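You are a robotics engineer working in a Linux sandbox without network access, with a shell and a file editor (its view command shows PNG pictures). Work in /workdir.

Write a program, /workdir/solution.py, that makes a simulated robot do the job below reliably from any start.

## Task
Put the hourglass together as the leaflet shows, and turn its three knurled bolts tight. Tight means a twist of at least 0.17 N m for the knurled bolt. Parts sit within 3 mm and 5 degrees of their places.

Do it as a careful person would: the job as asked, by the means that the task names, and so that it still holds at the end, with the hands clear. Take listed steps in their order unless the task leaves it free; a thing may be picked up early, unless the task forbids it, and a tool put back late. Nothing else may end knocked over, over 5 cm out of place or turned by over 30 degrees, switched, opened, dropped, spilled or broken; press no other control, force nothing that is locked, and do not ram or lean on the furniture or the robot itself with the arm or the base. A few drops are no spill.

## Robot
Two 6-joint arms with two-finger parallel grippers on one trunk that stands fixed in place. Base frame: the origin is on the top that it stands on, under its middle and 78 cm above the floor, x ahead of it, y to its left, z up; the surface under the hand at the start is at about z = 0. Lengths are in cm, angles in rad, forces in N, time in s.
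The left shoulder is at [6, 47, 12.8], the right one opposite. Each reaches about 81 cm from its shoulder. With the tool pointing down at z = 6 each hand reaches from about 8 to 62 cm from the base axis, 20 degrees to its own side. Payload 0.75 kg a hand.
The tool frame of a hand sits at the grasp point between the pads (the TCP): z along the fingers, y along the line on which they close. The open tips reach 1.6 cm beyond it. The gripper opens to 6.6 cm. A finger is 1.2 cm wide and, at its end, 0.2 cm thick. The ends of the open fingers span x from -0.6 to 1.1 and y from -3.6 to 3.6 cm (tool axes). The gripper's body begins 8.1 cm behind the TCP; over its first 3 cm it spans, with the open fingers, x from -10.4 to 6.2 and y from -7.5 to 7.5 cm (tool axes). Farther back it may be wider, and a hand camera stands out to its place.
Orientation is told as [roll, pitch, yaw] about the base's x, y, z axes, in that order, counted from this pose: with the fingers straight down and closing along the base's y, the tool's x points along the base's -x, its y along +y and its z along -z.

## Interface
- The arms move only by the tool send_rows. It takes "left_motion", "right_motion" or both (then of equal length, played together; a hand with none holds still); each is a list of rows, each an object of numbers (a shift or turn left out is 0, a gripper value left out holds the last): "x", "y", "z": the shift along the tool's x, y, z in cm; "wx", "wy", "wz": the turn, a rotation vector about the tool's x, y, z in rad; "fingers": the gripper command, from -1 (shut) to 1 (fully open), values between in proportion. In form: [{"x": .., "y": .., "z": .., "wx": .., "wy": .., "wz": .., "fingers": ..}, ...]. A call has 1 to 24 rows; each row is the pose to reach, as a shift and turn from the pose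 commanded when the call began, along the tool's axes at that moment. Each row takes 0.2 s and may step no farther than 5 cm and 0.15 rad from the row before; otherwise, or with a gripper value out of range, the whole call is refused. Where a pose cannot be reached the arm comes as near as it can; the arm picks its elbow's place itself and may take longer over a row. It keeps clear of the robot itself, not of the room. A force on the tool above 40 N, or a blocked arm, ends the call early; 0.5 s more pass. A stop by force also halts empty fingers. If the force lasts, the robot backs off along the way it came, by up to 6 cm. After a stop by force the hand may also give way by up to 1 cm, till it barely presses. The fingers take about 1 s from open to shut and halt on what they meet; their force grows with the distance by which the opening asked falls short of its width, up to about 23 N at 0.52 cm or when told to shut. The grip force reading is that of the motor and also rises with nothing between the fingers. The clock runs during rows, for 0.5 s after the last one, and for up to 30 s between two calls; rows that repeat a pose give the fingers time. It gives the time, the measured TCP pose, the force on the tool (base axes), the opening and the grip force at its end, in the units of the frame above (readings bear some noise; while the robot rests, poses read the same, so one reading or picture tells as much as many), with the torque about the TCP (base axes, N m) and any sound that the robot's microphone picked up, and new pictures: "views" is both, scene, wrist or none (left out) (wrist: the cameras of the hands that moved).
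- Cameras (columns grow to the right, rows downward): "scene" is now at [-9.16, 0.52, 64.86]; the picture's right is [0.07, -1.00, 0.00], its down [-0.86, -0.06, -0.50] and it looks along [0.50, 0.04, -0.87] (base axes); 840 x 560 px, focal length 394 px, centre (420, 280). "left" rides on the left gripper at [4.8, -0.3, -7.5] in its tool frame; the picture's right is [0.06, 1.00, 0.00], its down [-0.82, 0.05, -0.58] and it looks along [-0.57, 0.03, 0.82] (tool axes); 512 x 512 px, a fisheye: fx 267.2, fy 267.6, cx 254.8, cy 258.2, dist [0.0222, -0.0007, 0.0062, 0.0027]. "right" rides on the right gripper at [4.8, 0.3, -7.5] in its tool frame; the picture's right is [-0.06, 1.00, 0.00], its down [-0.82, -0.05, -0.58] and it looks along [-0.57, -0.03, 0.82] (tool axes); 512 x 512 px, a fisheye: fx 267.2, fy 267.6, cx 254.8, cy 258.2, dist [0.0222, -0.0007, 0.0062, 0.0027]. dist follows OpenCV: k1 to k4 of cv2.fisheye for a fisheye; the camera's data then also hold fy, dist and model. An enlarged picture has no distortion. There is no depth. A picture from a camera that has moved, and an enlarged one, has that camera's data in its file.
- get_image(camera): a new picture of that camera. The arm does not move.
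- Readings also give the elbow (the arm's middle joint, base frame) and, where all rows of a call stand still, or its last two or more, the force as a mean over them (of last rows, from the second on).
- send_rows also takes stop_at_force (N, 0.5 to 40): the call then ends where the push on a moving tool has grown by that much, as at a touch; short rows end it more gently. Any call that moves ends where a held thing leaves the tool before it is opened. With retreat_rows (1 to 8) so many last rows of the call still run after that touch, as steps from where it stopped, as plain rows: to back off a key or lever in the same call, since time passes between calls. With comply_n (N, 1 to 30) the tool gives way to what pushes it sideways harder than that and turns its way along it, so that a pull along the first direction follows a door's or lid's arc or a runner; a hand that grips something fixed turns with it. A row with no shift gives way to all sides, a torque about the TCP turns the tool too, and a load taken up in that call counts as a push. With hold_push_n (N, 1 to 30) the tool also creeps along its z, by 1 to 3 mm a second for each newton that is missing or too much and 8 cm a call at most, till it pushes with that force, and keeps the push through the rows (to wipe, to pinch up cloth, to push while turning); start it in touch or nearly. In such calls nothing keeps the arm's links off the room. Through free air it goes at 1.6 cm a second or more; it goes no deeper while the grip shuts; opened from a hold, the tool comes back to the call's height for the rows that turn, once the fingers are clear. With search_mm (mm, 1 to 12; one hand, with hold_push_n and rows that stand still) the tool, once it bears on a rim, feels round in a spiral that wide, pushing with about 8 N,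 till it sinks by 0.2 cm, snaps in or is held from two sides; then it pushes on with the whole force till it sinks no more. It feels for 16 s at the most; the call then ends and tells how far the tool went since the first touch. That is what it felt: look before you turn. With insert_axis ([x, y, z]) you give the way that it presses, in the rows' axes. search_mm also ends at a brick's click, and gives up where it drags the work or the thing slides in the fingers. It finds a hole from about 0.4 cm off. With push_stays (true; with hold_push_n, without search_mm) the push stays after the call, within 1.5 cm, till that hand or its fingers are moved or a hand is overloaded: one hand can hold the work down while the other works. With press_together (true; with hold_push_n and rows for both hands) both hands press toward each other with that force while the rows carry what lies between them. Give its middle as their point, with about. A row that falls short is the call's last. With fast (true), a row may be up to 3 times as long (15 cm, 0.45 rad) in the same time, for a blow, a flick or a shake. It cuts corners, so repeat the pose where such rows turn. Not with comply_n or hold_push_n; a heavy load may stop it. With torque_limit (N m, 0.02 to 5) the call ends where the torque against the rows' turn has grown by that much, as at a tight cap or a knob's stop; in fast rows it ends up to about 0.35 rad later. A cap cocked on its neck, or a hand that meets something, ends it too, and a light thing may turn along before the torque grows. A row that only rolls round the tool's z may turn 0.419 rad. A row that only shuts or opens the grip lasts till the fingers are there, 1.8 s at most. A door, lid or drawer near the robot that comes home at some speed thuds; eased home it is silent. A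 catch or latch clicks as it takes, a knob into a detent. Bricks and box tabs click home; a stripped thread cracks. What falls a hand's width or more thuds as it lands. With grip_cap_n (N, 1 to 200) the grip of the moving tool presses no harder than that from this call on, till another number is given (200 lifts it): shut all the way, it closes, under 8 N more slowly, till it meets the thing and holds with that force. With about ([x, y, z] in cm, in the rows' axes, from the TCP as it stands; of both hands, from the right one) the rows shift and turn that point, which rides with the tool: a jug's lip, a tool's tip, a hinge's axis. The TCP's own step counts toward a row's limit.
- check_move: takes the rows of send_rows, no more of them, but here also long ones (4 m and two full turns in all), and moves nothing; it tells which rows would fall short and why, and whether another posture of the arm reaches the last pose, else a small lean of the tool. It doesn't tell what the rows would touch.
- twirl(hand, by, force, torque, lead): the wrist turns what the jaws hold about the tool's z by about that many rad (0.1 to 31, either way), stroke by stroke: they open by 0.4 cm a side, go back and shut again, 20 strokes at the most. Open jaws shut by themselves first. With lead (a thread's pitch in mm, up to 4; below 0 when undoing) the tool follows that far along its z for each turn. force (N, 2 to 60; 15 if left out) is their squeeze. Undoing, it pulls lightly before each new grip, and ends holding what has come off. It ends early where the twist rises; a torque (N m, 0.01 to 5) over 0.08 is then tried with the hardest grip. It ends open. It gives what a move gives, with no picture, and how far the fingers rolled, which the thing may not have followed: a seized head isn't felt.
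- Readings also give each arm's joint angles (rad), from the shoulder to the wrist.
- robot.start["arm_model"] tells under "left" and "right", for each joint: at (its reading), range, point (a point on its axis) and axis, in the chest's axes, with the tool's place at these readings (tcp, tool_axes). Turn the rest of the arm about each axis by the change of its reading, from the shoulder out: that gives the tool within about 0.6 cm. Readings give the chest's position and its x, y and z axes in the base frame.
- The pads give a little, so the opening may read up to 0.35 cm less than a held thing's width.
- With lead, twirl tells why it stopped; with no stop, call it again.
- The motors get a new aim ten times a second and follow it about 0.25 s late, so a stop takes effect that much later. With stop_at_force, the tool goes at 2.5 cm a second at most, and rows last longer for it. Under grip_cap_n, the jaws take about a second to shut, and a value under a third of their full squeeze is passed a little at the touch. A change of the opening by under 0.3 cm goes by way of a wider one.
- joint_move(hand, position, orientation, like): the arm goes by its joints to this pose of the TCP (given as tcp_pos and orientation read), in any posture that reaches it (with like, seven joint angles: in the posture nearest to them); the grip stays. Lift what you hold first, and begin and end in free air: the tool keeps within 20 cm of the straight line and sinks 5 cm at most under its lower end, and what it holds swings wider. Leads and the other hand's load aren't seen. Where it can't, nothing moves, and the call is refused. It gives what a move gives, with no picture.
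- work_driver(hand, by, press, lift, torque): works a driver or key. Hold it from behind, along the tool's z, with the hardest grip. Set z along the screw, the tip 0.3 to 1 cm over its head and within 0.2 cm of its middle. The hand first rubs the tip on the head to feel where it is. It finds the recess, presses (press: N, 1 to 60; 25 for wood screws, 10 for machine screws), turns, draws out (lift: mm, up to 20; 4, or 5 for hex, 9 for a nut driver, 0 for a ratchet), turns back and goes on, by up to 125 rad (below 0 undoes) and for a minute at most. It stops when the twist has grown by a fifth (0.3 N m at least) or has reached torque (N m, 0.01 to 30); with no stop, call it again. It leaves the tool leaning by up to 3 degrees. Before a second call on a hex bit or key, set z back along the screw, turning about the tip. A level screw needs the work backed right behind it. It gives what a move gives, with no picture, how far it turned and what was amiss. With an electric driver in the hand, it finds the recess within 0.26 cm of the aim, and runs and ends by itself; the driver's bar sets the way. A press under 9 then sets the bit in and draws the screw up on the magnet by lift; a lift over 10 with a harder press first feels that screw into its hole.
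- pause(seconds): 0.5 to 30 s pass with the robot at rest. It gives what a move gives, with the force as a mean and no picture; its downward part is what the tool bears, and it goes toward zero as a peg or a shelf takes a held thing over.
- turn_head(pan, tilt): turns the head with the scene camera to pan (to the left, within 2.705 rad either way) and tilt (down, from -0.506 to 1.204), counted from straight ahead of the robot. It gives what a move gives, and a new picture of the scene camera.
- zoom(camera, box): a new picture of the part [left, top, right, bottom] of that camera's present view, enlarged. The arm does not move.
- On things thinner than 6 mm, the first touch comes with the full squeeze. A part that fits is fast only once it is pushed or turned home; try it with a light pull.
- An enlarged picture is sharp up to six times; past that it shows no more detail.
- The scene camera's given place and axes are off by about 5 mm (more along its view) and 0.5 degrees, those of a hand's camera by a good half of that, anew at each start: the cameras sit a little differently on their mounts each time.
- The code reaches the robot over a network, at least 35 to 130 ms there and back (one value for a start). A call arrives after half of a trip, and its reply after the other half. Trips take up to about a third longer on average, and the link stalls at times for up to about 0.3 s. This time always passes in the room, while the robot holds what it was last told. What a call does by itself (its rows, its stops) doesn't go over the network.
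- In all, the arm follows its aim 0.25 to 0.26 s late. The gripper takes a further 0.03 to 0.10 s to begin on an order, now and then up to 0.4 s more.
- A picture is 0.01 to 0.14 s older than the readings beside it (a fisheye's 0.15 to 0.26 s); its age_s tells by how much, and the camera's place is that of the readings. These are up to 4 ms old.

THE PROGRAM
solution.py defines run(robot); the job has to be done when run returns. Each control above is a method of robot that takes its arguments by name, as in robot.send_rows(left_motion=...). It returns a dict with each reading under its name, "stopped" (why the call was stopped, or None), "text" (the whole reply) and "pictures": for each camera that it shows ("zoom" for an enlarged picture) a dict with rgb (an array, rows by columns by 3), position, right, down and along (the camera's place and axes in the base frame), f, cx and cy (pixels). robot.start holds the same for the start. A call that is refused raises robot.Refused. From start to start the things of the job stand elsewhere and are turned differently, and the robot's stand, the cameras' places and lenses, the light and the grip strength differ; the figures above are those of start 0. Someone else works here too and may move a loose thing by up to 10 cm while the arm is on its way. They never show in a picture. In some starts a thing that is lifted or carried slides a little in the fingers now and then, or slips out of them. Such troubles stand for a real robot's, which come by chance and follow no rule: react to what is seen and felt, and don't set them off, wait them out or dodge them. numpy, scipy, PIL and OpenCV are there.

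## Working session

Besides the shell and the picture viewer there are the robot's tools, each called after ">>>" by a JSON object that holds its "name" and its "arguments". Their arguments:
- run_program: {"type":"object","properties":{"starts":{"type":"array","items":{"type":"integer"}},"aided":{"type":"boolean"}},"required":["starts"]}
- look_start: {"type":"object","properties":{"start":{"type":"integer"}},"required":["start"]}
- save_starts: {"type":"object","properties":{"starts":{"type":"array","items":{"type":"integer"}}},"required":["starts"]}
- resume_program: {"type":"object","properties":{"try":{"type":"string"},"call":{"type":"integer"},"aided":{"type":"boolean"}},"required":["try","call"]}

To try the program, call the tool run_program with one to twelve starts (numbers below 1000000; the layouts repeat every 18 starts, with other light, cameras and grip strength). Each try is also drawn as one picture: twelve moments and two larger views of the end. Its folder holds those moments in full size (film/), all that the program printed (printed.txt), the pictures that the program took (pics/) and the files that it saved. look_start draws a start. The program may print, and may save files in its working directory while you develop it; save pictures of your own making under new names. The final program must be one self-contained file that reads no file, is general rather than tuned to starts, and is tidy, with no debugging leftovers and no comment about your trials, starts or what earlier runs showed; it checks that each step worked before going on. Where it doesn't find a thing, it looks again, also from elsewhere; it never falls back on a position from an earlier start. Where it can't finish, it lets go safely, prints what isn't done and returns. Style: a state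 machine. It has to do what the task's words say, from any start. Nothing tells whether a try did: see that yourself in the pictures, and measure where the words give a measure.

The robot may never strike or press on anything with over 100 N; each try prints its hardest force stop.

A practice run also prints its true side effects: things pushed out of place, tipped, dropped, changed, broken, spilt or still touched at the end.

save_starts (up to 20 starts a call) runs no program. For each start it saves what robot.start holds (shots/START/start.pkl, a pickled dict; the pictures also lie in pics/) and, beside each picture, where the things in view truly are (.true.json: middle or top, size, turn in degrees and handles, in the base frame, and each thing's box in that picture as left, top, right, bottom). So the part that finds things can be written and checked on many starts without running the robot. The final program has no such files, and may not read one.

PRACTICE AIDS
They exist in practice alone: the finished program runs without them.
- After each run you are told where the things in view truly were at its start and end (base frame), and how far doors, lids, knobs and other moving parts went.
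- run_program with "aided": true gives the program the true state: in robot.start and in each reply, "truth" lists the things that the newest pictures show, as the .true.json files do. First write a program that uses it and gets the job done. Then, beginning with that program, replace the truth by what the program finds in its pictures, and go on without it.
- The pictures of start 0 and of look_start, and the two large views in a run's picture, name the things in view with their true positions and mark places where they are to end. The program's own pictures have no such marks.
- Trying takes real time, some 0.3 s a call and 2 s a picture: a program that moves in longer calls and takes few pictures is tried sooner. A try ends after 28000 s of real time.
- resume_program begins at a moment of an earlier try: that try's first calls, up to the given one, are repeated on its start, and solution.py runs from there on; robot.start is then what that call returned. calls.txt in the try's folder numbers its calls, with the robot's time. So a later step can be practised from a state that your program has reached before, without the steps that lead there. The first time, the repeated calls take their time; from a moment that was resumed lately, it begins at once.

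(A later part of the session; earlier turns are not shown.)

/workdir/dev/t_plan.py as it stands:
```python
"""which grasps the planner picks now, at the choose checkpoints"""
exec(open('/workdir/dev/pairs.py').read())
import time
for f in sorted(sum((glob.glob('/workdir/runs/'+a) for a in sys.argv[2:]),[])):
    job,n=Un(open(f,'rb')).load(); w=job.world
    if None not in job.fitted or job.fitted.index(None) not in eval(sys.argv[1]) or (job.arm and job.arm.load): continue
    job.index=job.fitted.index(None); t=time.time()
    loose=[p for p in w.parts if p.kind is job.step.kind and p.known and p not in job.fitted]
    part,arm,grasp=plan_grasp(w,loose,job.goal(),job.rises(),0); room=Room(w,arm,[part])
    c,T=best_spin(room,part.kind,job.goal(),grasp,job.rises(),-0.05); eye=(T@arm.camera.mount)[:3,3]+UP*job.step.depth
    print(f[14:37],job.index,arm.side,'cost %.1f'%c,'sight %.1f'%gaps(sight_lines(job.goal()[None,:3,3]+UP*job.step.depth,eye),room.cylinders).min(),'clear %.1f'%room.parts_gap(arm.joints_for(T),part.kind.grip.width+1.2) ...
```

```bash
cd /workdir; cat src/b_shapes.py src/c_fit.py
```

```text
# ---------------------------------------------------------------------------- shapes of the parts

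OUTLINE, CREASE, HOLE, CLEAR = 0, 1, 2, 3


class Lathe:
    """A solid of revolution. Its profile (radius, height) runs from the bottom outward and up."""

    def __init__(self, profile, creases=(), holes=(), skip=(), spacing=0.2):
        self.profile = np.array(profile, float)
        step = unit(np.diff(self.profile, axis=0))
        self.normals = np.c_[step[:, 1], -step[:, 0]]
        self.creases, self.holes, self.skip, self.spacing = creases, holes, skip, spacing
        self.radius = self.profile[:, 0].max()
        self.height = self.profile[:, 1].max()

    def edges(self, eye):
        """Edge points seen from eye, with their tangents, outward directions and kinds."""
        found = []
        closed = np.allclose(self.profile[0], self.profile[-1])
        count = len(self.normals)
        for i in range(0 if closed else 1, count):
            r, z = self.profile[i]
            a, b = self.normals[i - 1], self.normals[i]
            if i in self.skip or a[0] * b[1] - a[1] * b[0] < 1e-6:
                continue
            phi = np.linspace(0, 2 * math.pi, max(36 if i in self.holes else 20, int(2 * math.pi * r / self.spacing)), False)
            out = np.c_[np.cos(phi), np.sin(phi), 0 * phi]
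            reach, rise = out @ eye - r, eye[2] - z
            front_a, front_b = a[0] * reach + a[1] * rise > 0, b[0] * reach + b[1] * rise > 0
            keep = front_a != front_b
            kind = np.where(keep, OUTLINE, CREASE)
            side = out * (a[0] + b[0]) + UP * (a[1] + b[1])
            if i in self.holes:
                kind, side = kind * 0 + HOLE, -out
            if i in self.creases or i in self.holes:
                keep = front_a | front_b
            found.append(np.c_[out * r + UP * z, np.cross(UP, out), side, kind][keep])
        rho, toward = math.hypot(eye[0], eye[1]), math.atan2(eye[1], eye[0])
        for (r0, z0), (r1, z1), n in zip(self.profile, self.profile[1:], self.normals):
            if n[0] < 0.2:
                continue
            c = (r0 - n[1] * (eye[2] - z0) / n[0]) / max(rho, 1e-6)
            steps = int(math.hypot(r1 - r0, z1 - z0) / self.spacing)
            if abs(c) >= 1 or steps < 1:
                continue
            t = (np.arange(steps)[:, None] + 0.5) / steps
            for phi in (toward + math.acos(c), toward - math.acos(c)):
                out = np.array([math.cos(phi), math.sin(phi), 0])
                a, b = out * r0 + UP * z0, out * r1 + UP * z1
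                rest = np.r_[unit(b - a), out * n[0] + UP * n[1], OUTLINE]
                found.append(np.c_[a + t * (b - a), np.tile(rest, (steps, 1))])
        return np.vstack(found)

    def hides(self, P, eye):
        """Which of the points P the solid hides from eye."""
        d = unit(eye - P)
        far = np.linalg.norm(eye - P, axis=1)
        hidden = np.zeros(len(P), bool)
        dd, pd, pp = (d[:, :2] ** 2).sum(1), (P[:, :2] * d[:, :2]).sum(1), (P[:, :2] ** 2).sum(1)
        with np.errstate(divide="ignore", invalid="ignore"):
            for (r0, z0), (r1, z1) in zip(self.profile, self.profile[1:]):
                if abs(z1 - z0) < 1e-6:
                    t = (z0 - P[:, 2]) / d[:, 2]
                    rr = pp + 2 * t * pd + t * t * dd
                    hidden |= (t > 0.05) & (t < far) & ((rr - r0 * r0) * (rr - r1 * r1) < 0)
                    continue
                k = (r1 - r0) / (z1 - z0)
                r, dr = r0 + k * (P[:, 2] - z0), k * d[:, 2]
                a, b, c = dd - dr * dr, pd - r * dr, pp - r * r
                root = np.sqrt(b * b - a * c)
                for t in ((-b - root) / a, (-b + root) / a):
                    z = P[:, 2] + t * d[:, 2]
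                    hidden |= (t > 0.05) & (t < far) & ((z - z0) * (z - z1) < 0)
        return hidden


class Prism:
    """A flat polygon, counter-clockwise, raised to a height."""

    def __init__(self, corners, height, spacing=0.25):
        self.corners, self.height = np.array(corners, float), height
        self.sides = np.roll(self.corners, -1, axis=0) - self.corners
        rows = []
        for a, side in zip(self.corners, self.sides):
            steps = max(1, round(norm(side) / spacing))
            for t in (np.arange(steps) + 0.5) / steps:
                along = unit(side)
                rows.append([*(a + t * side), 0, *along, 0, along[1], -along[0], 0, OUTLINE])
        self.rim = np.array(rows)

    def edges(self, eye):
        facing = ((eye - self.rim[:, :3]) * self.rim[:, 6:9]).sum(1) > 0
        top, bottom = self.rim.copy(), self.rim.copy()
        top[:, 2], top[:, 8], bottom[:, 8] = self.height, 1, -1
        return np.vstack([top[facing != (eye[2] > self.height)], bottom[facing != (eye[2] < 0)]])

    def hides(self, P, eye):
        d = eye - P
        rel = self.corners[None] - P[:, None, :2]
        with np.errstate(divide="ignore", invalid="ignore"):
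            det = d[:, None, 0] * self.sides[:, 1] - d[:, None, 1] * self.sides[:, 0]
            t = (rel[..., 0] * self.sides[:, 1] - rel[..., 1] * self.sides[:, 0]) / det
            s = (rel[..., 0] * d[:, None, 1] - rel[..., 1] * d[:, None, 0]) / det
            z = P[:, None, 2] + t * d[:, None, 2]
            crossing = (s >= 0) & (s < 1)
            hidden = (crossing & (t > 0.003) & (t < 1) & (z > 0) & (z < self.height)).any(1)
            for level in (0, self.height):
                at = (level - P[:, 2]) / d[:, 2]
                inside = (crossing & (t > at[:, None])).sum(1) % 2 == 1
                hidden |= inside & (at > 0.003) & (at < 1)
        return hidden


class Drilled:
    """A solid with three holes in its top, on the circle of the pillars."""

    def __init__(self, solid, hole_radius):
        self.solid, self.height, self.hole_radius = solid, solid.height, hole_radius
        phi = np.linspace(0, 2 * math.pi, 24, False)
        out = np.c_[np.cos(phi), np.sin(phi), 0 * phi]
        self.rims = np.vstack([np.c_[seat + UP * self.height + out * hole_radius, np.cross(UP, out),
                                     -out, 0 * phi + HOLE] for seat in SEATS])

    def edges(self, eye):
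        return np.vstack([self.solid.edges(eye), self.rims[:len(self.rims) * int(eye[2] > self.height)]])

    def hides(self, P, eye):
        top = P + (eye - P) * ((self.height - P[:, 2]) / (eye[2] - P[:, 2]))[:, None]
        off = np.maximum(*(np.linalg.norm(Q[:, None, :2] - SEATS[:, :2], axis=-1) for Q in (P, top)))
        return self.solid.hides(P, eye) & (off.min(1) > self.hole_radius - 0.05)


class Vessel:
    """A clear solid with an opaque filling."""

    def __init__(self, wall, filling):
        self.wall, self.filling, self.height = wall, filling, wall.height

    def edges(self, eye):
        wall = self.wall.edges(eye)
        wall = wall[~self.wall.hides(wall[:, :3] + 0.02 * unit(wall[:, 6:9]), eye)]
        wall[:, 9] = CLEAR
        return np.vstack([self.filling.edges(eye), wall])

    def hides(self, P, eye):
        return self.filling.hides(P, eye)


def mirrored(half, height):
    return half + [(r, height - z) for r, z in reversed(half) if z < height / 2]


def threefold(points):
    return np.vstack([np.array(points) @ rot_z(k * THIRD).T for k in range(3)])


THIRD = 2 * math.pi / 3
SEAT_RADIUS = 4.61
SEATS = threefold([(SEAT_RADIUS, 0, 0)])


# ---------------------------------------------------------------------------- pictures and materials

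CONTRAST = np.array([[1 / 3, 1, 0], [1 / 3, -1, 0.8], [1 / 3, 0, -0.8]], np.float32)
TONES = np.array([[1 / 3, 1, 0], [1 / 3, -1, 1], [1 / 3, 0, -1]], np.float32)


def tone(rgb):
    """Brightness, redness and yellowness on a logarithmic scale."""
    return np.log(rgb + np.float32(10)) @ TONES


# How much a tone, taken relative to the table's, looks like a material.

def marble(t):
    return ramp(t[..., 1], -0.2, -0.36)


def walnut(t):
    return ramp(t[..., 1], 0.07, 0.17) * ramp(t[..., 0], -0.3, -0.6) * ramp(t[..., 2], 0.8, 0.55)


def cork(t):
    return ramp(t[..., 0], -0.5, -0.85) * ramp(t[..., 1], -0.2, -0.07) * ramp(t[..., 2], 0.65, 0.45)


def brass(t):
    return ramp(t[..., 2] - 0.7 * np.abs(t[..., 1]), 0.2, 0.5)


def sand(t):
    return ramp(t[..., 2] - t[..., 1], -0.28, -0.5)


class View:
    """One picture with its lens. Points are given in the camera's own frame."""

    def __init__(self, picture, table_tone=0.0):
        self.rgb, self.table_tone = picture["rgb"], table_tone
        self.given = pose(picture["position"], Rotation.from_matrix(
            np.array([picture["right"], picture["down"], picture["along"]]).T).as_matrix())
        self.focal = np.array([picture["f"], picture.get("fy", picture["f"])], float)
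        self.centre = np.array([picture["cx"], picture["cy"]], float) - 0.5
        self.dist = picture.get("dist")
        self.size = np.array(self.rgb.shape[1::-1])
        self.smooth = cv2.GaussianBlur(self.rgb.astype(np.float32), (0, 0), 0.8)
        self.clear = np.zeros(self.rgb.shape[:2], np.uint8)
        self.clear[3:-3, 3:-3] = 1
        if self.dist is not None:
            self.clear &= cv2.circle(0 * self.clear, tuple(int(c) for c in self.centre), 282, 1, -1)

    def bend(self, theta):
        square, (k1, k2, k3, k4) = theta * theta, self.dist
        return theta * (1 + square * (k1 + square * (k2 + square * (k3 + square * k4))))

    def project(self, C):
        if self.dist is None:
            return self.centre + self.focal * C[..., :2] / np.maximum(C[..., 2:], 1e-3)
        r = np.maximum(np.hypot(C[..., :1], C[..., 1:2]), 1e-9)
        return self.centre + self.focal * C[..., :2] / r * self.bend(np.arctan2(r, C[..., 2:]))

    def blank(self, C):
        """Takes the convex body with these corners out of the picture."""
        C = C[C[:, 2] > 0.3]
        if len(C) > 2:
            outline = cv2.convexHull(np.clip(self.project(C), -9000, 9000).astype(np.int32))
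            cv2.fillConvexPoly(self.clear, outline, 0)

    def shows(self, U):
        at = np.clip(U, 0, self.size - 1).astype(int)
        return self.clear[at[..., 1], at[..., 0]] > 0

    def tones(self, rgb):
        return tone(rgb) - self.table_tone

    def mask(self, material):
        return material(self.tones(self.smooth)).astype(np.float32)


def sample(image, U):
    U = U.astype(np.float32)
    return cv2.remap(image, U[..., 0], U[..., 1], cv2.INTER_LINEAR, borderMode=cv2.BORDER_REPLICATE)


def edge_score(inner, outer, sort, material):
    """How much a change from the inner to the outer tone looks like this sort of edge of the material."""
    change = outer - inner
    size = np.linalg.norm(change * np.float32([1, 2.5, 2]), axis=-1)
    size = np.where(sort == HOLE, np.maximum(-1.5 * change[..., 0], 0.5 * size), size)
    size = np.where(sort == CLEAR, 2 * size, size)
    inside, outside = material(inner), material(outer)
    suits = np.where(sort == OUTLINE, (0.2 + 0.8 * inside) * (1 - 0.5 * outside), 0.2 + 0.6 * inside)
    return np.tanh(np.maximum(size - 0.04, 0) / 0.4) * np.where(sort == CLEAR, 0.7, suits)


# ---------------------------------------------------------------------------- outline fitting

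SWELL = 0.6


class Trace:
    """The edges of one body that show in one picture, and where the picture has edges near them."""

    def __init__(self, view, kind, T, hidden):
        self.view, self.material = view, kind.material
        eye = inverse(T)[:3, 3]
        rows = kind.shape.edges(eye)
        C = apply(T, rows[:, :3])
        seen = view.shows(view.project(C)) & (C[:, 2] > 1)
        seen &= ~kind.shape.hides(rows[:, :3] + 0.02 * unit(rows[:, 6:9]), eye) & ~hidden(C)
        rows, C = rows[seen], C[seen]
        self.points, self.sort, self.start, self.count = rows[:, :3], rows[:, 9], view.project(C), len(rows)
        self.along = unit(view.project(C + 0.01 * rows[:, 3:6] @ T[:3, :3].T) - self.start)
        normal = np.c_[self.along[:, 1], -self.along[:, 0]]
        outward = view.project(C + 0.01 * rows[:, 6:9] @ T[:3, :3].T) - self.start
        self.normal = normal * np.where((normal * outward).sum(1) < 0, -1, 1)[:, None]

    def scan(self, reach):
        span = int(reach) + 5
        steps = np.arange(-span, span + 1.0)
        line = self.start[:, None] + steps[None, :, None] * self.normal[:, None]
        colours = sum(sample(self.view.smooth, line + s * self.along[:, None]) for s in (-1.2, 0, 1.2)) / 3
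        size = np.linalg.norm((colours[:, 2:] - colours[:, :-2]) @ CONTRAST, axis=-1)
        left, mid, right = size[:, 1:-3], size[:, 2:-2], size[:, 3:-1]
        tones = self.view.tones(colours)
        score = edge_score(tones[:, 1:-5], tones[:, 5:-1], self.sort[:, None], self.material)
        self.peak = np.where((mid > left) & (mid >= right) & self.view.shows(line[:, 3:-3]), score, 0)
        nudge = 0.5 * (right - left) / np.maximum(2 * mid - left - right, 1e-6)
        self.offset = steps[3:-3] + np.clip(nudge, -0.5, 0.5)

    def moved(self, T):
        """How far each edge point lies along its normal when the body is at T."""
        return ((self.view.project(apply(T, self.points)) - self.start) * self.normal).sum(1)

    def match(self, at, width):
        """The likeliest picture edge for each point, and the trust in it."""
        score = self.peak * np.exp(-0.5 * ((self.offset - at[:, None]) / width) ** 2)
        best = score.argmax(1)[:, None]
        top = np.take_along_axis(score, best, 1)[:, 0]
        return np.take_along_axis(self.offset, best, 1)[:, 0], top / (top + 0.25)


class Sight:
    """One part in one picture: expected at a pose in the camera's frame, within a covariance.

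    Its offset from that pose is a shift and a turn about the part's middle.
    """

    def __init__(self, view, kind, expected, spread, blockers):
        self.view, self.kind, self.expected, self.spread = view, kind, expected, spread
        self.blockers = [(shape, inverse(T)) for shape, T in blockers]
        self.offset, self.settled, self.support, self.surprise = np.zeros(6), spread, 0.0, 0.0
        self.trace = self.traced()

    def place(self, offset):
        return self.expected @ twist(offset) @ pose(-self.kind.middle)

    def hidden(self, C):
        hidden = np.zeros(len(C), bool)
        for shape, back in self.blockers:
            hidden |= shape.hides(apply(back, C), back[:3, 3])
        return hidden

    def traced(self):
        trace = Trace(self.view, self.kind, self.place(self.offset), self.hidden)
        trace.slopes = np.array([trace.moved(self.place(self.offset + d)) * 1e3 for d in 1e-3 * np.eye(6)]).T
        return trace

    def doubt(self):
        """How many pixels the edges may lie from where they are expected."""
        return math.sqrt(((self.trace.slopes @ self.spread) * self.trace.slopes).sum(1).mean())

    def search(self, chance):
        """Draws poses, ever closer to those in which the outline encloses the part's material."""
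        trace = self.trace
        use = np.flatnonzero(trace.sort == OUTLINE if (trace.sort == OUTLINE).sum() > 30 else trace.sort <= CREASE)
        if len(use) < 8:
            return
        use = use[::len(use) // 70 + 1]
        root, mask = np.linalg.cholesky(self.spread), self.view.mask(self.kind.material)
        points, normal, pixels = trace.points[use] - self.kind.middle, trace.normal[use], trace.slopes[use] @ root
        mean, scatter = np.zeros(6), 1.4 * np.eye(6)
        for _ in range(6):
            blur = float(np.clip(0.2 * norm(pixels @ scatter) / math.sqrt(len(use)), 1.2, 12))
            Z = mean + chance.standard_normal((600, 6)) @ scatter.T
            D = Z @ root.T
            P = points @ Rotation.from_rotvec(D[:, 3:]).as_matrix().transpose(0, 2, 1) + D[:, None, :3]
            U, soft = self.view.project(apply(self.expected, P)), cv2.GaussianBlur(mask, (0, 0), blur)
            contrast = sample(soft, U - 1.3 * blur * normal) - sample(soft, U + 1.3 * blur * normal)
            best = Z[np.argsort(0.002 * (Z ** 2).sum(1) - contrast.mean(1))[:25]]
            mean = best[:8].mean(0)
            scatter = np.linalg.cholesky(np.cov(best.T) + 0.1 * scatter @ scatter.T)
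        self.offset = root @ mean

    def refine(self, widest):
        """Lays the part's edges on the picture's edges, looking for them ever closer by.

        Glare makes a whole outline look wider or narrower, so that is solved for too, as a seventh number.
        """
        finest, step = max(1.0, 0.0012 * self.view.focal[0]), np.zeros(7)
        prior = block_diag(np.linalg.inv(self.spread), 1 / (SWELL * finest) ** 2)
        for width in np.geomspace(max(widest, 2.2 * finest), finest, 5):
            trace = self.trace = self.traced()
            if not trace.count:
                return
            trace.scan(2.5 * width + 1)
            slopes, step[:6] = np.c_[trace.slopes, trace.sort == OUTLINE], 0
            for shrink in (1, 0.7, 0.5):
                at = slopes @ step
                target, trust = trace.match(at, width)
                scale = max(0.6 * width * shrink, 0.5 * finest)
                weight = trust / (1 + ((target - at) / scale) ** 2) / (2 * scale) ** 2
                settled = np.linalg.inv(prior + slopes.T @ (slopes * weight[:, None]))
                step += settled @ (slopes.T @ (weight * (target - at)) - prior @ (np.r_[self.offset, 0] + step))
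            self.offset, self.settled = self.offset + step[:6], settled[:6, :6]
        self.support = float(np.mean((trust > 0.4) & (np.abs(target - at) < 1.3 * finest)))
        self.surprise = math.sqrt(self.offset @ prior[:6, :6] @ self.offset)
        self.swell = step[6]

    def solve(self, chance):
        """Fits from the expected pose and, if that is in doubt, from the best pose of a search too."""
        doubt, focal = self.doubt(), self.view.focal[0]
        self.refine(min(1.5 * doubt, 0.012 * focal))
        if doubt > 0.004 * focal and (self.support < 0.8 or doubt > 0.015 * focal):
            rival = copy.copy(self)
            rival.offset, rival.support = np.zeros(6), 0.0
            rival.trace = rival.traced()
            rival.search(chance)
            rival.refine(min(doubt, 0.008 * focal))
            if rival.merit() > self.merit():
                return rival
        return self

    def merit(self):
        return self.support * min(self.trace.count, 60) / 60 - 0.003 * self.surprise ** 2
```

```bash
cd /workdir; cat src/d_belief.py; cat dev/hook.py; cat dev/ed.py; cat dev/pairs.py
```

```text
# ---------------------------------------------------------------------------- the belief about the world

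class Belief:
    """One joint Gaussian over the errors of the cameras, of the arms and of the parts' poses."""

    def __init__(self):
        self.slots, self.mean, self.cov = {}, np.zeros(0), np.zeros((0, 0))

    def renew(self, name, sigma, keep=0.0):
        """Forgets all but the share keep of what is known about a block, whose spread is sigma."""
        sigma = np.asarray(sigma, float)
        if name not in self.slots:
            self.slots[name] = np.arange(len(self.mean), len(self.mean) + len(sigma))
            self.mean, self.cov = np.pad(self.mean, (0, len(sigma))), np.pad(self.cov, (0, len(sigma)))
        i = self.slots[name]
        self.mean[i] *= keep
        self.cov[i] *= keep
        self.cov[:, i] *= keep
        self.cov[i, i] += (1 - keep ** 2) * sigma ** 2

    def loosen(self, name, sigma):
        i = self.slots[name]
        self.cov[i, i] += np.asarray(sigma, float) ** 2

    def stir(self, motion):
        """Allows for an unknown amount of one motion, which several blocks make together."""
        way = np.zeros(len(self.mean))
        for name, share in motion.items():
            way[self.slots[name]] = share
        self.cov += np.outer(way, way)

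    def saved(self):
        return self.mean.copy(), self.cov.copy()

    def restore(self, saved):
        self.mean, self.cov = saved[0].copy(), saved[1].copy()

    def get(self, name, x=None):
        return (self.mean if x is None else x)[self.slots[name]]

    def slopes(self, relation, blocks):
        """How a pose that depends on these blocks shifts and turns with the state."""
        back, slopes = inverse(relation(self.mean)), np.zeros((6, len(self.mean)))
        for i in np.concatenate([self.slots[name] for name in set(blocks)]):
            x = self.mean.copy()
            x[i] += 1e-5
            D = back @ relation(x)
            slopes[:, i] = np.array([*D[:3, 3], D[2, 1], D[0, 2], D[1, 0]]) * 1e5
        return slopes

    def absorb(self, relation, slopes, sight):
        """Takes in the pose that a sight has found for this relation."""
        gain, x = self.cov @ slopes.T @ np.linalg.inv(sight.spread), self.mean
        found = sight.expected @ twist(sight.offset)
        for _ in range(3):
            x = self.mean + gain @ (untwist(inverse(relation(x)) @ found) + slopes @ (x - self.mean))
        cov = self.cov - gain @ (sight.spread - sight.settled) @ gain.T
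        self.mean, self.cov = x, (cov + cov.T) / 2


class Part:
    """A rigid part that lies on the table, sits on another part or is held by an arm."""

    def __init__(self, belief, name, kind):
        self.belief, self.name, self.kind = belief, name, kind
        self.parent, self.anchor, self.offset = None, np.eye(4), np.eye(4)
        self.known, self.fallen, self.showing, self.freedom = False, False, 0.0, np.zeros(6)

    def put(self, T, sigma, freedom, parent=None, pivot=(0, 0, 0)):
        """Sets the pose in the world, how well it is known and how far a jolt may change it.

        Both are shifts and turns about the pivot, in the part's axes.
        """
        self.parent, self.known, self.freedom = parent, True, np.array(freedom)
        self.anchor, self.offset = T @ pose(pivot), pose(-np.asarray(pivot, float))
        if parent is not None:
            self.anchor = inverse(parent.at()) @ self.anchor
        self.belief.renew(self.name, sigma)

    def at(self, x=None):
        T = self.anchor @ twist(self.belief.get(self.name, x)) @ self.offset
        return T if self.parent is None else self.parent.at(x) @ T

    def blocks(self):
        return [self.name] + (self.parent.blocks() if self.parent is not None else [])

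    def middle(self):
        return apply(self.at(), self.kind.middle)

    def balls(self):
        return np.c_[apply(self.at(), self.kind.balls[:, :3]), self.kind.balls[:, 3]]

    def cylinders(self):
        """Rows of middle, axis, radius and half length."""
        T, hull = self.at(), self.kind.hull
        middles = apply(T, np.c_[hull[:, :2], hull[:, 3:].mean(1)])
        return np.c_[middles, np.tile(T[:3, 2], (len(hull), 1)), hull[:, 2], (hull[:, 4] - hull[:, 3]) / 2]


def table_tone(view):
    """The usual tone of the table between the arms."""
    grid = np.stack(np.meshgrid(np.arange(5, 50.0), np.arange(-20, 25.0), [0.0]), -1).reshape(-1, 1, 3)
    U = view.project(apply(inverse(view.given), grid))
    tones = tone(sample(view.smooth, U)[view.shows(U)])
    return np.median(tones[tones[:, 0] > np.percentile(tones[:, 0], 80) - 0.5], 0)


class SceneCamera:
    def __init__(self, belief, picture):
        self.belief, self.name, self.whole = belief, "scene", View(picture)
        self.table_tone = table_tone(self.whole)
        belief.renew("scene", [0.5, 0.5, 0.8, 0.01, 0.01, 0.01])

    def at(self, x=None, q=None):
        return self.whole.given @ twist(self.belief.get("scene", x))

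    def blocks(self):
        return ["scene"]


class HandCamera:
    def __init__(self, belief, arm, picture):
        self.belief, self.arm, self.whole, self.name = belief, arm, View(picture), arm.side
        self.table_tone = table_tone(self.whole)
        self.mount = inverse(arm.forward(arm.q)) @ self.whole.given
        belief.renew(arm.side + " camera", [0.3, 0.3, 0.45, 0.006, 0.006, 0.006])

    def at(self, x=None, q=None):
        return self.arm.at(x, q) @ self.mount @ twist(self.belief.get(self.name + " camera", x))

    def blocks(self):
        return self.arm.blocks() + [self.name + " camera"]




# ======================= dev hooks (not part of the final program) =======================
import os, pickle, sys, time, traceback, types, json
np.set_printoptions(precision=3, suppress=True, linewidth=190)
DEV = types.SimpleNamespace(calls=0, clock=0, n=0, job=None, cpu=time.process_time(), reply=None, view=None, sights=[])
os.makedirs("ov", exist_ok=True); os.makedirs("ck", exist_ok=True)
LOG = open("log.txt", "w", buffering=1)
def log(*a): print(f"[{DEV.calls} {DEV.clock:.0f}s]", *a, file=LOG)
_print = print
def print(*a, **k):
    _print(*a, **k)
    if not k: _print(f"[{DEV.calls}] PRINT", *a, file=LOG)
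DEV.places = {}
def newpos(link):
    for t in DEV.truth if isinstance(DEV.truth, list) else DEV.truth.get("things", []):
        if "centre" not in t: continue
        c = np.array(t["centre"], float); known = DEV.places.setdefault(t["name"], [])
        held = any(a.load is not None and a.load.kind.name.split()[-1] in t["name"] and norm(a.load.middle() - c) < 3 for a in link.arms)
        if not held and all(norm(c - k) > 0.8 for k in known):
            known.append(c)
            if DEV.calls > 30: log("  NEWPOS", t["name"], c, "yaw", t.get("yaw"), "tilt", t.get("tilt"))
_call = Link.call
def call(self, name, **kw):
    r = _call(self, name, **kw); DEV.calls += 1; DEV.clock = r.get("clock", DEV.clock); DEV.reply = r
    if "truth" in r: DEV.truth = r["truth"]; newpos(self)
    if r.get("sound") or "thud" in r["text"] or "crack" in r["text"] or r.get("stopped") or "out of reach" in r["text"] or "search_mm" in kw or "hold_push_n" in kw or "torque_limit" in kw:
        log("  CALL", name, {k: v for k, v in kw.items() if "motion" not in k}, "->", r.get("stopped"), "|", " ".join(l for l in r["text"].split("\n") if not l.startswith(("left_", "right_", "chest", "head", "clock"))))
    return r
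Link.call = call
_follow = Arm.follow
def follow(self, path, *a, **k):
    q0 = self.q
    try: return _follow(self, path, *a, **k)
    finally:
        T = self.at()
        log(f"  move {self.side[0]} n={len(path)} tip", apply(T, TIP).round(2), "err", (apply(T, TIP) - apply(self.at(q=path[-1]), TIP)).round(2), "dq", ((self.q - path[-1]) * 1e3).round(0), "F", self.force, "gap", self.gap, self.squeeze)
Arm.follow = follow
_inch = Arm.inch
def inch(self, T, point, *a, **k):
    p0 = apply(self.at(), point); q0, a0 = self.q, self.aim
    try: return _inch(self, T, point, *a, **k)
    finally:
        p = apply(self.at(), point); j = DEV.job
        log(f"  inch {self.side[0]} want", (apply(T, point) - p0).round(2), "got", (p - p0).round(2), "daim", ((self.aim - a0) * 1e3).round(0), "dq", ((self.q - q0) * 1e3).round(0), "F", self.force[2], *(("off %.3f h %.2f" % (norm(j.miss()[:2, 3]), j.height()),) if self.load is not None and j else ()))
Arm.inch = inch
def _wrap_fingers(name):
    f = getattr(Arm, name)
    def g(self, what):
        a = apply(self.at(), TIP)
        try: return f(self, what)
        finally: log(f"  {name} {self.side[0]} -> {self.gap} f {self.squeeze} shift", (apply(self.at(), TIP) - a).round(2))
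    setattr(Arm, name, g)
_wrap_fingers("open"); _wrap_fingers("shut")
_solve = Sight.solve
def solve(self, chance):
    d = self.doubt(); s = _solve(self, chance); s.dbt = d; DEV.sights.append(s); return s
Sight.solve = solve
_study, _take_in, _absorb = World.study, World.take_in, Belief.absorb
def take_in(self, shots, part, least):
    DEV.sights = []; r = _take_in(self, shots, part, least); it = iter(DEV.sights)
    DEV.trials.append((sum(r[0]), [(sh, v, None if v is None else next(it)) for sh, v in zip(shots, r[1])], self.belief.mean.copy())); return r
World.take_in = take_in
DEV.ims = {}
def study(self, part, *shots, **k):
    DEV.trials = []; r = _study(self, part, *shots, **k)
    i = [np.array_equal(t[2], self.belief.mean) for t in DEV.trials].index(True)
    note = "" if len(DEV.trials) < 2 else ("JOLT " if i else "") + "(" + " | ".join(" ".join(sh.camera.name[0] + ("-" if s is None else "%.2f" % s.support) for sh, v, s in t[1]) for t in DEV.trials) + ")"
    for shot, v, s in DEV.trials[i][1]:
        view, camera = shot.view, shot.camera
        if s is None: log(f"  see {camera.name[0]} {part.name}: hidden"); continue
        t = s.traced()
        if DEV.draw:
            if DEV.ims.get(camera.name, [0])[0] is not view:
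                im = (255 * (view.rgb / 255.) ** (1 / 1.4)).astype(np.uint8); im[view.clear == 0, 2] += 40; name = f"ov/{DEV.calls - (len(shots) == 2 and shot is shots[0]):04d}_{camera.name}.jpg"
                DEV.ims[camera.name] = view, im, name if not os.path.exists(name) else name[:-4] + f"_{len(os.listdir('ov'))}.jpg"
            _, im, name = DEV.ims[camera.name]
            if t.count:
                t.scan(4); at = getattr(s, "swell", 0) * (t.sort == OUTLINE); tg, tr = t.match(at, 1.5); fin = 1.3 * max(1, .0012 * view.focal[0])
                for u, x, y in zip(t.start, tg - at, tr):
                    cv2.circle(im, tuple(int(c) for c in np.round(u * 16)), 12, (255, 0, 0) if not v else (0, 255, 0) if y > .4 and abs(x) < fin else (255, 0, 255), -1, cv2.LINE_AA, 4)
            cv2.imwrite(name, im[..., ::-1], [1, 90])
        log(f"  see {camera.name[0]} {part.name}: {v} n {t.count} sup {s.support:.2f} sur {s.surprise:.1f} dbt {s.dbt:.1f} sw {getattr(s, 'swell', 0):.1f} off", s.offset[:3].round(2), s.offset[3:].round(3), note); note = ""
    return r
World.study = study; DEV.draw = True
if hasattr(Job, "watch"):
    _watch = Job.watch
    def watch(self, *a, **k):
        r = _watch(self, *a, **k); m = self.miss(); R = self.goal()[:3, :3]
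        log("  MISS", (R @ m[:3, 3]).round(3), "lean", (R @ m[:3, 2])[:2].round(3), "yaw %.3f" % wrap(heading(m), THIRD) if not self.part.kind.turned else "", r); return r
    Job.watch = watch
def truth_line(w):
    if not hasattr(DEV, "truth"): return
    w.link.call("get_image", camera="scene")
    out = []
    for t in DEV.truth if isinstance(DEV.truth, list) else DEV.truth.get("things", []):
        if "base" in t["name"] or ("bolt" in t["name"] and "block" not in t["name"]): out.append(f"{t['name'][-4:]} {t['centre']} {t['yaw']} t{t['tilt']}")
    log("  TRUTH", "; ".join(out))
_roll = Arm.roll
def roll(self, angle, *a):
    try: return _roll(self, angle, *a)
    finally: log(f"  roll {angle:.2f} lag", ((self.aim - self.q) * 1e3).round(0), "T", self.torque, "F", self.force, "gap", self.gap, DEV.reply.get("sound", "") or "")
Arm.roll = roll
_wring = Arm.wring
def wring(self, angle, point):
    try: return _wring(self, angle, point)
    finally: log(f"  wring T {self.torque[2]:.2f} lag", ((self.aim - self.q) * 1e3).round(0), "F", self.force, "gap", self.gap)
Arm.wring = wring
_centre_on_head = Job.centre_on_head
def centre_on_head(self, point):
    _centre_on_head(self, point); log("  HEAD in tool", apply(inverse(self.arm.at()), self.head()).round(2), "z %.2f" % self.miss()[2, 3], "base", self.world.base.at()[:2, 3].round(2), "%.1f" % math.degrees(heading(self.world.base.at())))
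Job.centre_on_head = centre_on_head
KINDS = {k.name: k for k in (BASE, RING, GLASS, PILLAR, PLATE, BOLT)}
class Pk(pickle.Pickler):
    def persistent_id(self, o):
        if isinstance(o, Kind): return ("kind", o.name)
        if o is DEV.robot: return ("robot", 0)
        if isinstance(o, (type, types.FunctionType)) and globals().get(o.__name__) is o and o.__module__ == Job.__module__: return ("global", o.__name__)
class Un(pickle.Unpickler):
    def persistent_load(self, p): return KINDS[p[1]] if p[0] == "kind" else DEV.robot if p[0] == "robot" else globals()[p[1]]
import copyreg
def _mk(cls, d):
    o = cls.__new__(cls); o.__dict__.update(d); return o
def _view_state(self): return {k: v for k, v in self.__dict__.items() if k not in ("smooth",)}
def _view_set(self, d): self.__dict__.update(d); self.smooth = cv2.GaussianBlur(self.rgb.astype(np.float32), (0, 0), 0.8)
View.__getstate__, View.__setstate__ = _view_state, _view_set
def wrap_state(name):
    f = getattr(Job, name)
    def g(self):
        DEV.job = self
        if self.state == name and not getattr(DEV, "inside", 0):
            log(f"STATE {name} step {self.index} cpu {time.process_time() - DEV.cpu:.0f}", getattr(self.arm, "side", ""), getattr(self.part, "name", ""))
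            if name in ("survey", "choose", "carry", "align", "release", "recover", "grip", "choose_bolt", "inspect"):
                with open(f"ck/{DEV.calls:04d}_{name}.pkl", "wb") as o: Pk(o).dump((self, DEV.calls))
        try: r = f(self)
        except Trouble as e: log("TROUBLE", e); raise
        if name == "tighten": log("  TWISTS", np.round(self.twists, 2), "drag %.3f" % np.median(self.drags), "turned %.1f" % self.turned[self.index])
        if name in ("tighten", "reach_head") or (name == "spin" and r == "tighten"): truth_line(self.world)
        if name == "survey":
            for p in self.world.parts: log("  part", p.name, p.middle().round(1) if p.known else None)
        if name == "choose" and r == "approach":
            T = self.part.at() @ self.grasp; log("  grasp", self.arm.side, self.part.name, "tool z", T[:3, 2].round(2), "q", self.arm.joints_for(T).round(2))
        return r
    setattr(Job, name, g)
import re as _re, inspect as _ins
for _n in STATE_NAMES: 
    if hasattr(Job, _n): wrap_state(_n)
_run = run
def run(robot):
    DEV.robot = robot
    try:
        if RESUME:
            with open(RESUME, "rb") as f: job, DEV.calls = Un(f).load()
            for arm in job.world.arms: arm.read(robot.start)
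            if "experiment" in globals(): experiment(job)
            else: job.run()
        else: _run(robot)
    except Exception:
        _print(traceback.format_exc()[-400:]); log(traceback.format_exc())
    _print("calls", DEV.calls, "cpu %.0f" % (time.process_time() - DEV.cpu), "MB", __import__("resource").getrusage(0).ru_maxrss // 1024)
def sub(f,a,b,n=1):
    s=open(f).read(); assert s.count(a)>=1,(f,a); assert n!=1 or s.count(a)==1,(f,a,s.count(a)); open(f,'w').write(s.replace(a,b))
def between(f,a,b,new):
    s=open(f).read(); i=s.index(a); j=s.index(b,i+1); open(f,'w').write(s[:i]+new+s[j:])
A,B,C,K,D,E,F,G,J=['/workdir/src/'+n+'.py' for n in 'a_head b_shapes c_fit c_kinds d_belief e_arm f_world g_plan h_job'.split()]
"""loads checkpoints (align, release) with the two pictures taken just before them"""
import sys,glob,os,re,json,pickle
os.makedirs('/tmp/w',exist_ok=True)
src=''.join(open(f).read() for f in sorted(glob.glob(os.environ.get('SRC','/workdir/src')+'/*.py')))
src+='\nSTATE_NAMES=[]\nRESUME=None\n'+open('/workdir/dev/hook.py').read()
os.chdir('/tmp/w'); exec(src); DEV.draw=False; print=_print; log=lambda *a:None
class R:
    class Refused(Exception): pass
DEV.robot=R(); _maps={}
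def picture(d,n):
    if d not in _maps:
        pc=[int(c[0]) for c in map(str.split,open(d+'/calls.txt')) if len(c)>3 and c[3] in('zoom','get_image','turn_head')]
        pics=sorted(glob.glob(d+'/pics/*.png'),key=lambda f:int(os.path.basename(f).split('_')[0]))[3:]
        _maps[d]=dict(zip(pc,pics))
    p=_maps[d][n]; j=json.load(open(p[:-3]+'json')); j['rgb']=cv2.imread(p)[...,::-1].copy(); return j
def reshoot(w,d,n,camera):
    j=picture(d,n)
    class L:
        def call(s,name,**kw): return {'pictures':{'zoom':j,camera.name:j}}
    w.link=L(); return w.shoot(camera,None if j.get('dist') else w.base.balls())
def pairs(runs,steps,states=('align','release')):
    for d in sorted(sum((glob.glob('/workdir/runs/'+r) for r in runs),[])):
        idx={int(m[1]):int(m[2]) for m in re.finditer(r'\[(\d+) \d+s\] STATE (?:align|release) step (\d+)',open(d+'/log.txt').read())}
        for f in sorted(sum((glob.glob(d+f'/ck/*_{s}.pkl') for s in states),[])):
            if idx[int(os.path.basename(f)[:4])] not in steps: continue
            job,n=Un(open(f,'rb')).load(); w=job.world
            try: yield f[14:],job,[reshoot(w,d,k,arm.camera) for k,arm in ((n-1,job.arm),(n,w.other(job.arm)))]
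            except KeyError: pass
def paint(view,t,tol=1.3):
    im=(255*(view.rgb/255.)**(1/1.4)).astype(np.uint8)
    if t.count:
        t.scan(4); tg,tr=t.match(np.zeros(t.count),1.5)
        for u,a,b in zip(t.start,tg,tr): cv2.circle(im,tuple(int(c) for c in np.round(u*16)),10,(0,255,0) if b>.4 and abs(a)<tol else (255,0,0),-1,cv2.LINE_AA,4)
    return im[...,::-1]
```

```bash
cd /workdir; export OMP_NUM_THREADS=1; python3 dev/t_plan.py "(3,4,5)" '024_*/ck/*_choose.pkl' 2>&1 | tail -50; ls /tmp/*.pkl
```

```text
024_start18/ck/0328_cho 3 left cost 5.4 sight 2.3 clear 0.5 q [ 0.9   0.68  0.94  0.57  1.33 -1.19] 0.5s
024_start18/ck/0368_cho 4 left cost 0.1 sight 2.3 clear 1.9 q [ 1.18  0.28  1.61 -0.04  0.78  0.28] 0.4s
024_start18/ck/0407_cho 5 left cost 7.0 sight 2.3 clear 0.1 q [ 1.34  0.76  0.79 -0.37  1.41  1.19] 0.3s
024_start20/ck/0159_cho 3 left cost 5.7 sight 2.3 clear 0.5 q [ 1.01  0.75  0.82  0.47  1.27 -0.99] 0.6s
024_start20/ck/0209_cho 4 left cost 0.1 sight 2.3 clear 1.6 q [1.25 0.35 1.5  0.03 0.75 0.08] 0.3s
024_start20/ck/0251_cho 5 left cost 9.7 sight -1.7 clear 0.6 q [ 1.16  0.8   0.73  0.42  1.25 -0.84] 0.3s
024_start22/ck/0153_cho 3 left cost 5.1 sight 2.3 clear 0.5 q [ 0.93  0.63  1.03  0.43  1.33 -1.31] 0.4s
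024_start22/ck/0193_cho 4 left cost 0.1 sight 2.4 clear 1.9 q [ 1.19  0.27  1.57 -0.08  0.94  0.08] 0.5s
024_start22/ck/0348_cho 4 left cost 0.0 sight 2.3 clear 1.5 q [ 1.2   0.2   1.73 -0.02  0.72 -0.06] 0.4s
024_start23/ck/0185_cho 3 left cost 4.7 sight 2.3 clear 0.6 q [ 0.96  0.6   1.07  0.44  1.31 -1.34] 0.5s
024_start23/ck/0232_cho 4 left cost 0.1 sight 2.4 clear 1.8 q [ 1.22  0.26  1.58 -0.08  0.94  0.08] 0.5s
024_start23/ck/0405_cho 5 left cost 6.4 sight 2.3 clear 0.4 q [ 1.44  0.78  0.75 -0.54  1.56  1.45] 0.3s
024_start25/ck/0208_cho 3 left cost 2.2 sight 2.4 clear 1.5 q [ 1.07  0.63  1.    0.33  1.48 -1.52] 0.6s
024_start25/ck/0256_cho 4 left cost 0.2 sight 2.4 clear 1.5 q [ 1.38  0.26  1.59 -0.17  0.93  0.45] 0.3s
024_start25/ck/0298_cho 5 left cost 6.7 sight -1.4 clear 1.1 q [ 1.26  0.56  1.12  0.17  1.14 -0.56] 0.1s
024_start28/ck/0154_cho 3 left cost 2.0 sight 2.4 clear 1.5 q [ 1.03  0.6   1.05  0.3   1.44 -1.5 ] 0.4s
024_start28/ck/0192_cho 4 left cost 0.3 sight 2.4 clear 1.5 q [ 1.36  0.29  1.56 -0.23  0.98  0.51] 0.4s
024_start28/ck/0231_cho 5 left cost 6.8 sight -1.4 clear 1.0 q [ 1.22  0.57  1.1   0.12  1.15 -0.52] 0.2s
024_start29/ck/0190_cho 3 left cost 2.7 sight 2.4 clear 1.5 q [ 1.05  0.69  0.9   0.34  1.57 -1.66] 0.4s
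024_start29/ck/0229_cho 4 left cost 0.1 sight 2.4 clear 1.5 q [ 1.32  0.24  1.63 -0.09  0.92  0.23] 0.4s
024_start29/ck/0269_cho 5 left cost 6.6 sight 2.3 clear 0.4 q [ 1.49  0.84  0.67 -0.52  1.66  1.62] 0.2s
024_start31/ck/0162_cho 3 left cost 5.1 sight 2.3 clear 0.9 q [ 0.94  0.82  0.69  0.48  1.5  -1.34] 0.3s
024_start31/ck/0201_cho 4 left cost 0.5 sight 2.3 clear 1.4 q [ 1.27  0.36  1.48 -0.21  0.81  0.4 ] 0.3s
024_start31/ck/0250_cho 5 left cost 8.8 sight -1.6 clear 0.7 q [ 1.13  0.72  0.87  0.3   1.13 -0.69] 0.2s
024_start32/ck/0154_cho 3 left cost 1.4 sight 2.3 clear 1.5 q [ 0.94  0.5   1.26  0.46  1.32 -1.51] 0.4s
024_start32/ck/0193_cho 4 left cost 0.6 sight 2.4 clear 1.4 q [ 1.36  0.31  1.52 -0.29  1.06  0.7 ] 0.4s
024_start32/ck/0234_cho 5 left cost 6.7 sight -1.4 clear 1.1 q [ 1.2   0.55  1.12  0.07  1.15 -0.38] 0.2s
024_start33/ck/0153_cho 3 left cost 2.9 sight 2.4 clear 1.4 q [ 0.92  0.69  0.87  0.37  1.76 -1.95] 0.4s
024_start33/ck/0196_cho 4 left cost 0.0 sight 2.4 clear 1.8 q [1.13 0.09 1.82 0.05 0.91 0.06] 0.4s
024_start33/ck/0240_cho 5 left cost 2.9 sight 2.4 clear 1.5 q [ 1.32  0.7   0.86 -0.26  1.76  2.06] 0.2s
024_start34/ck/0157_cho 3 right cost 1.3 sight 2.3 clear 1.5 q [ 0.78  0.43  1.36  0.49  1.54 -2.01] 0.5s
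024_start34/ck/0205_cho 4 left cost 0.1 sight 2.3 clear 1.8 q [ 1.26  0.35  1.49 -0.06  0.76  0.11] 0.3s
024_start34/ck/0275_cho 5 left cost 7.1 sight 2.3 clear -0.0 q [ 1.41  0.73  0.84 -0.36  1.17  0.82] 0.1s
024_start35/ck/0174_cho 3 left cost 5.2 sight 2.3 clear 0.5 q [ 0.9   0.68  0.95  0.41  1.37 -1.33] 0.4s
024_start35/ck/0212_cho 4 left cost 0.1 sight 2.4 clear 1.8 q [ 1.15  0.3   1.54 -0.1   0.96  0.03] 0.4s
024_start35/ck/0250_cho 5 left cost 5.8 sight 2.3 clear 0.5 q [ 1.37  0.74  0.85 -0.57  1.44  1.33] 0.1s
/tmp/b_a.pkl
/tmp/b_b.pkl
/tmp/err.pkl
/tmp/g.pkl
/tmp/n_a.pkl
/tmp/n_a2.pkl
```

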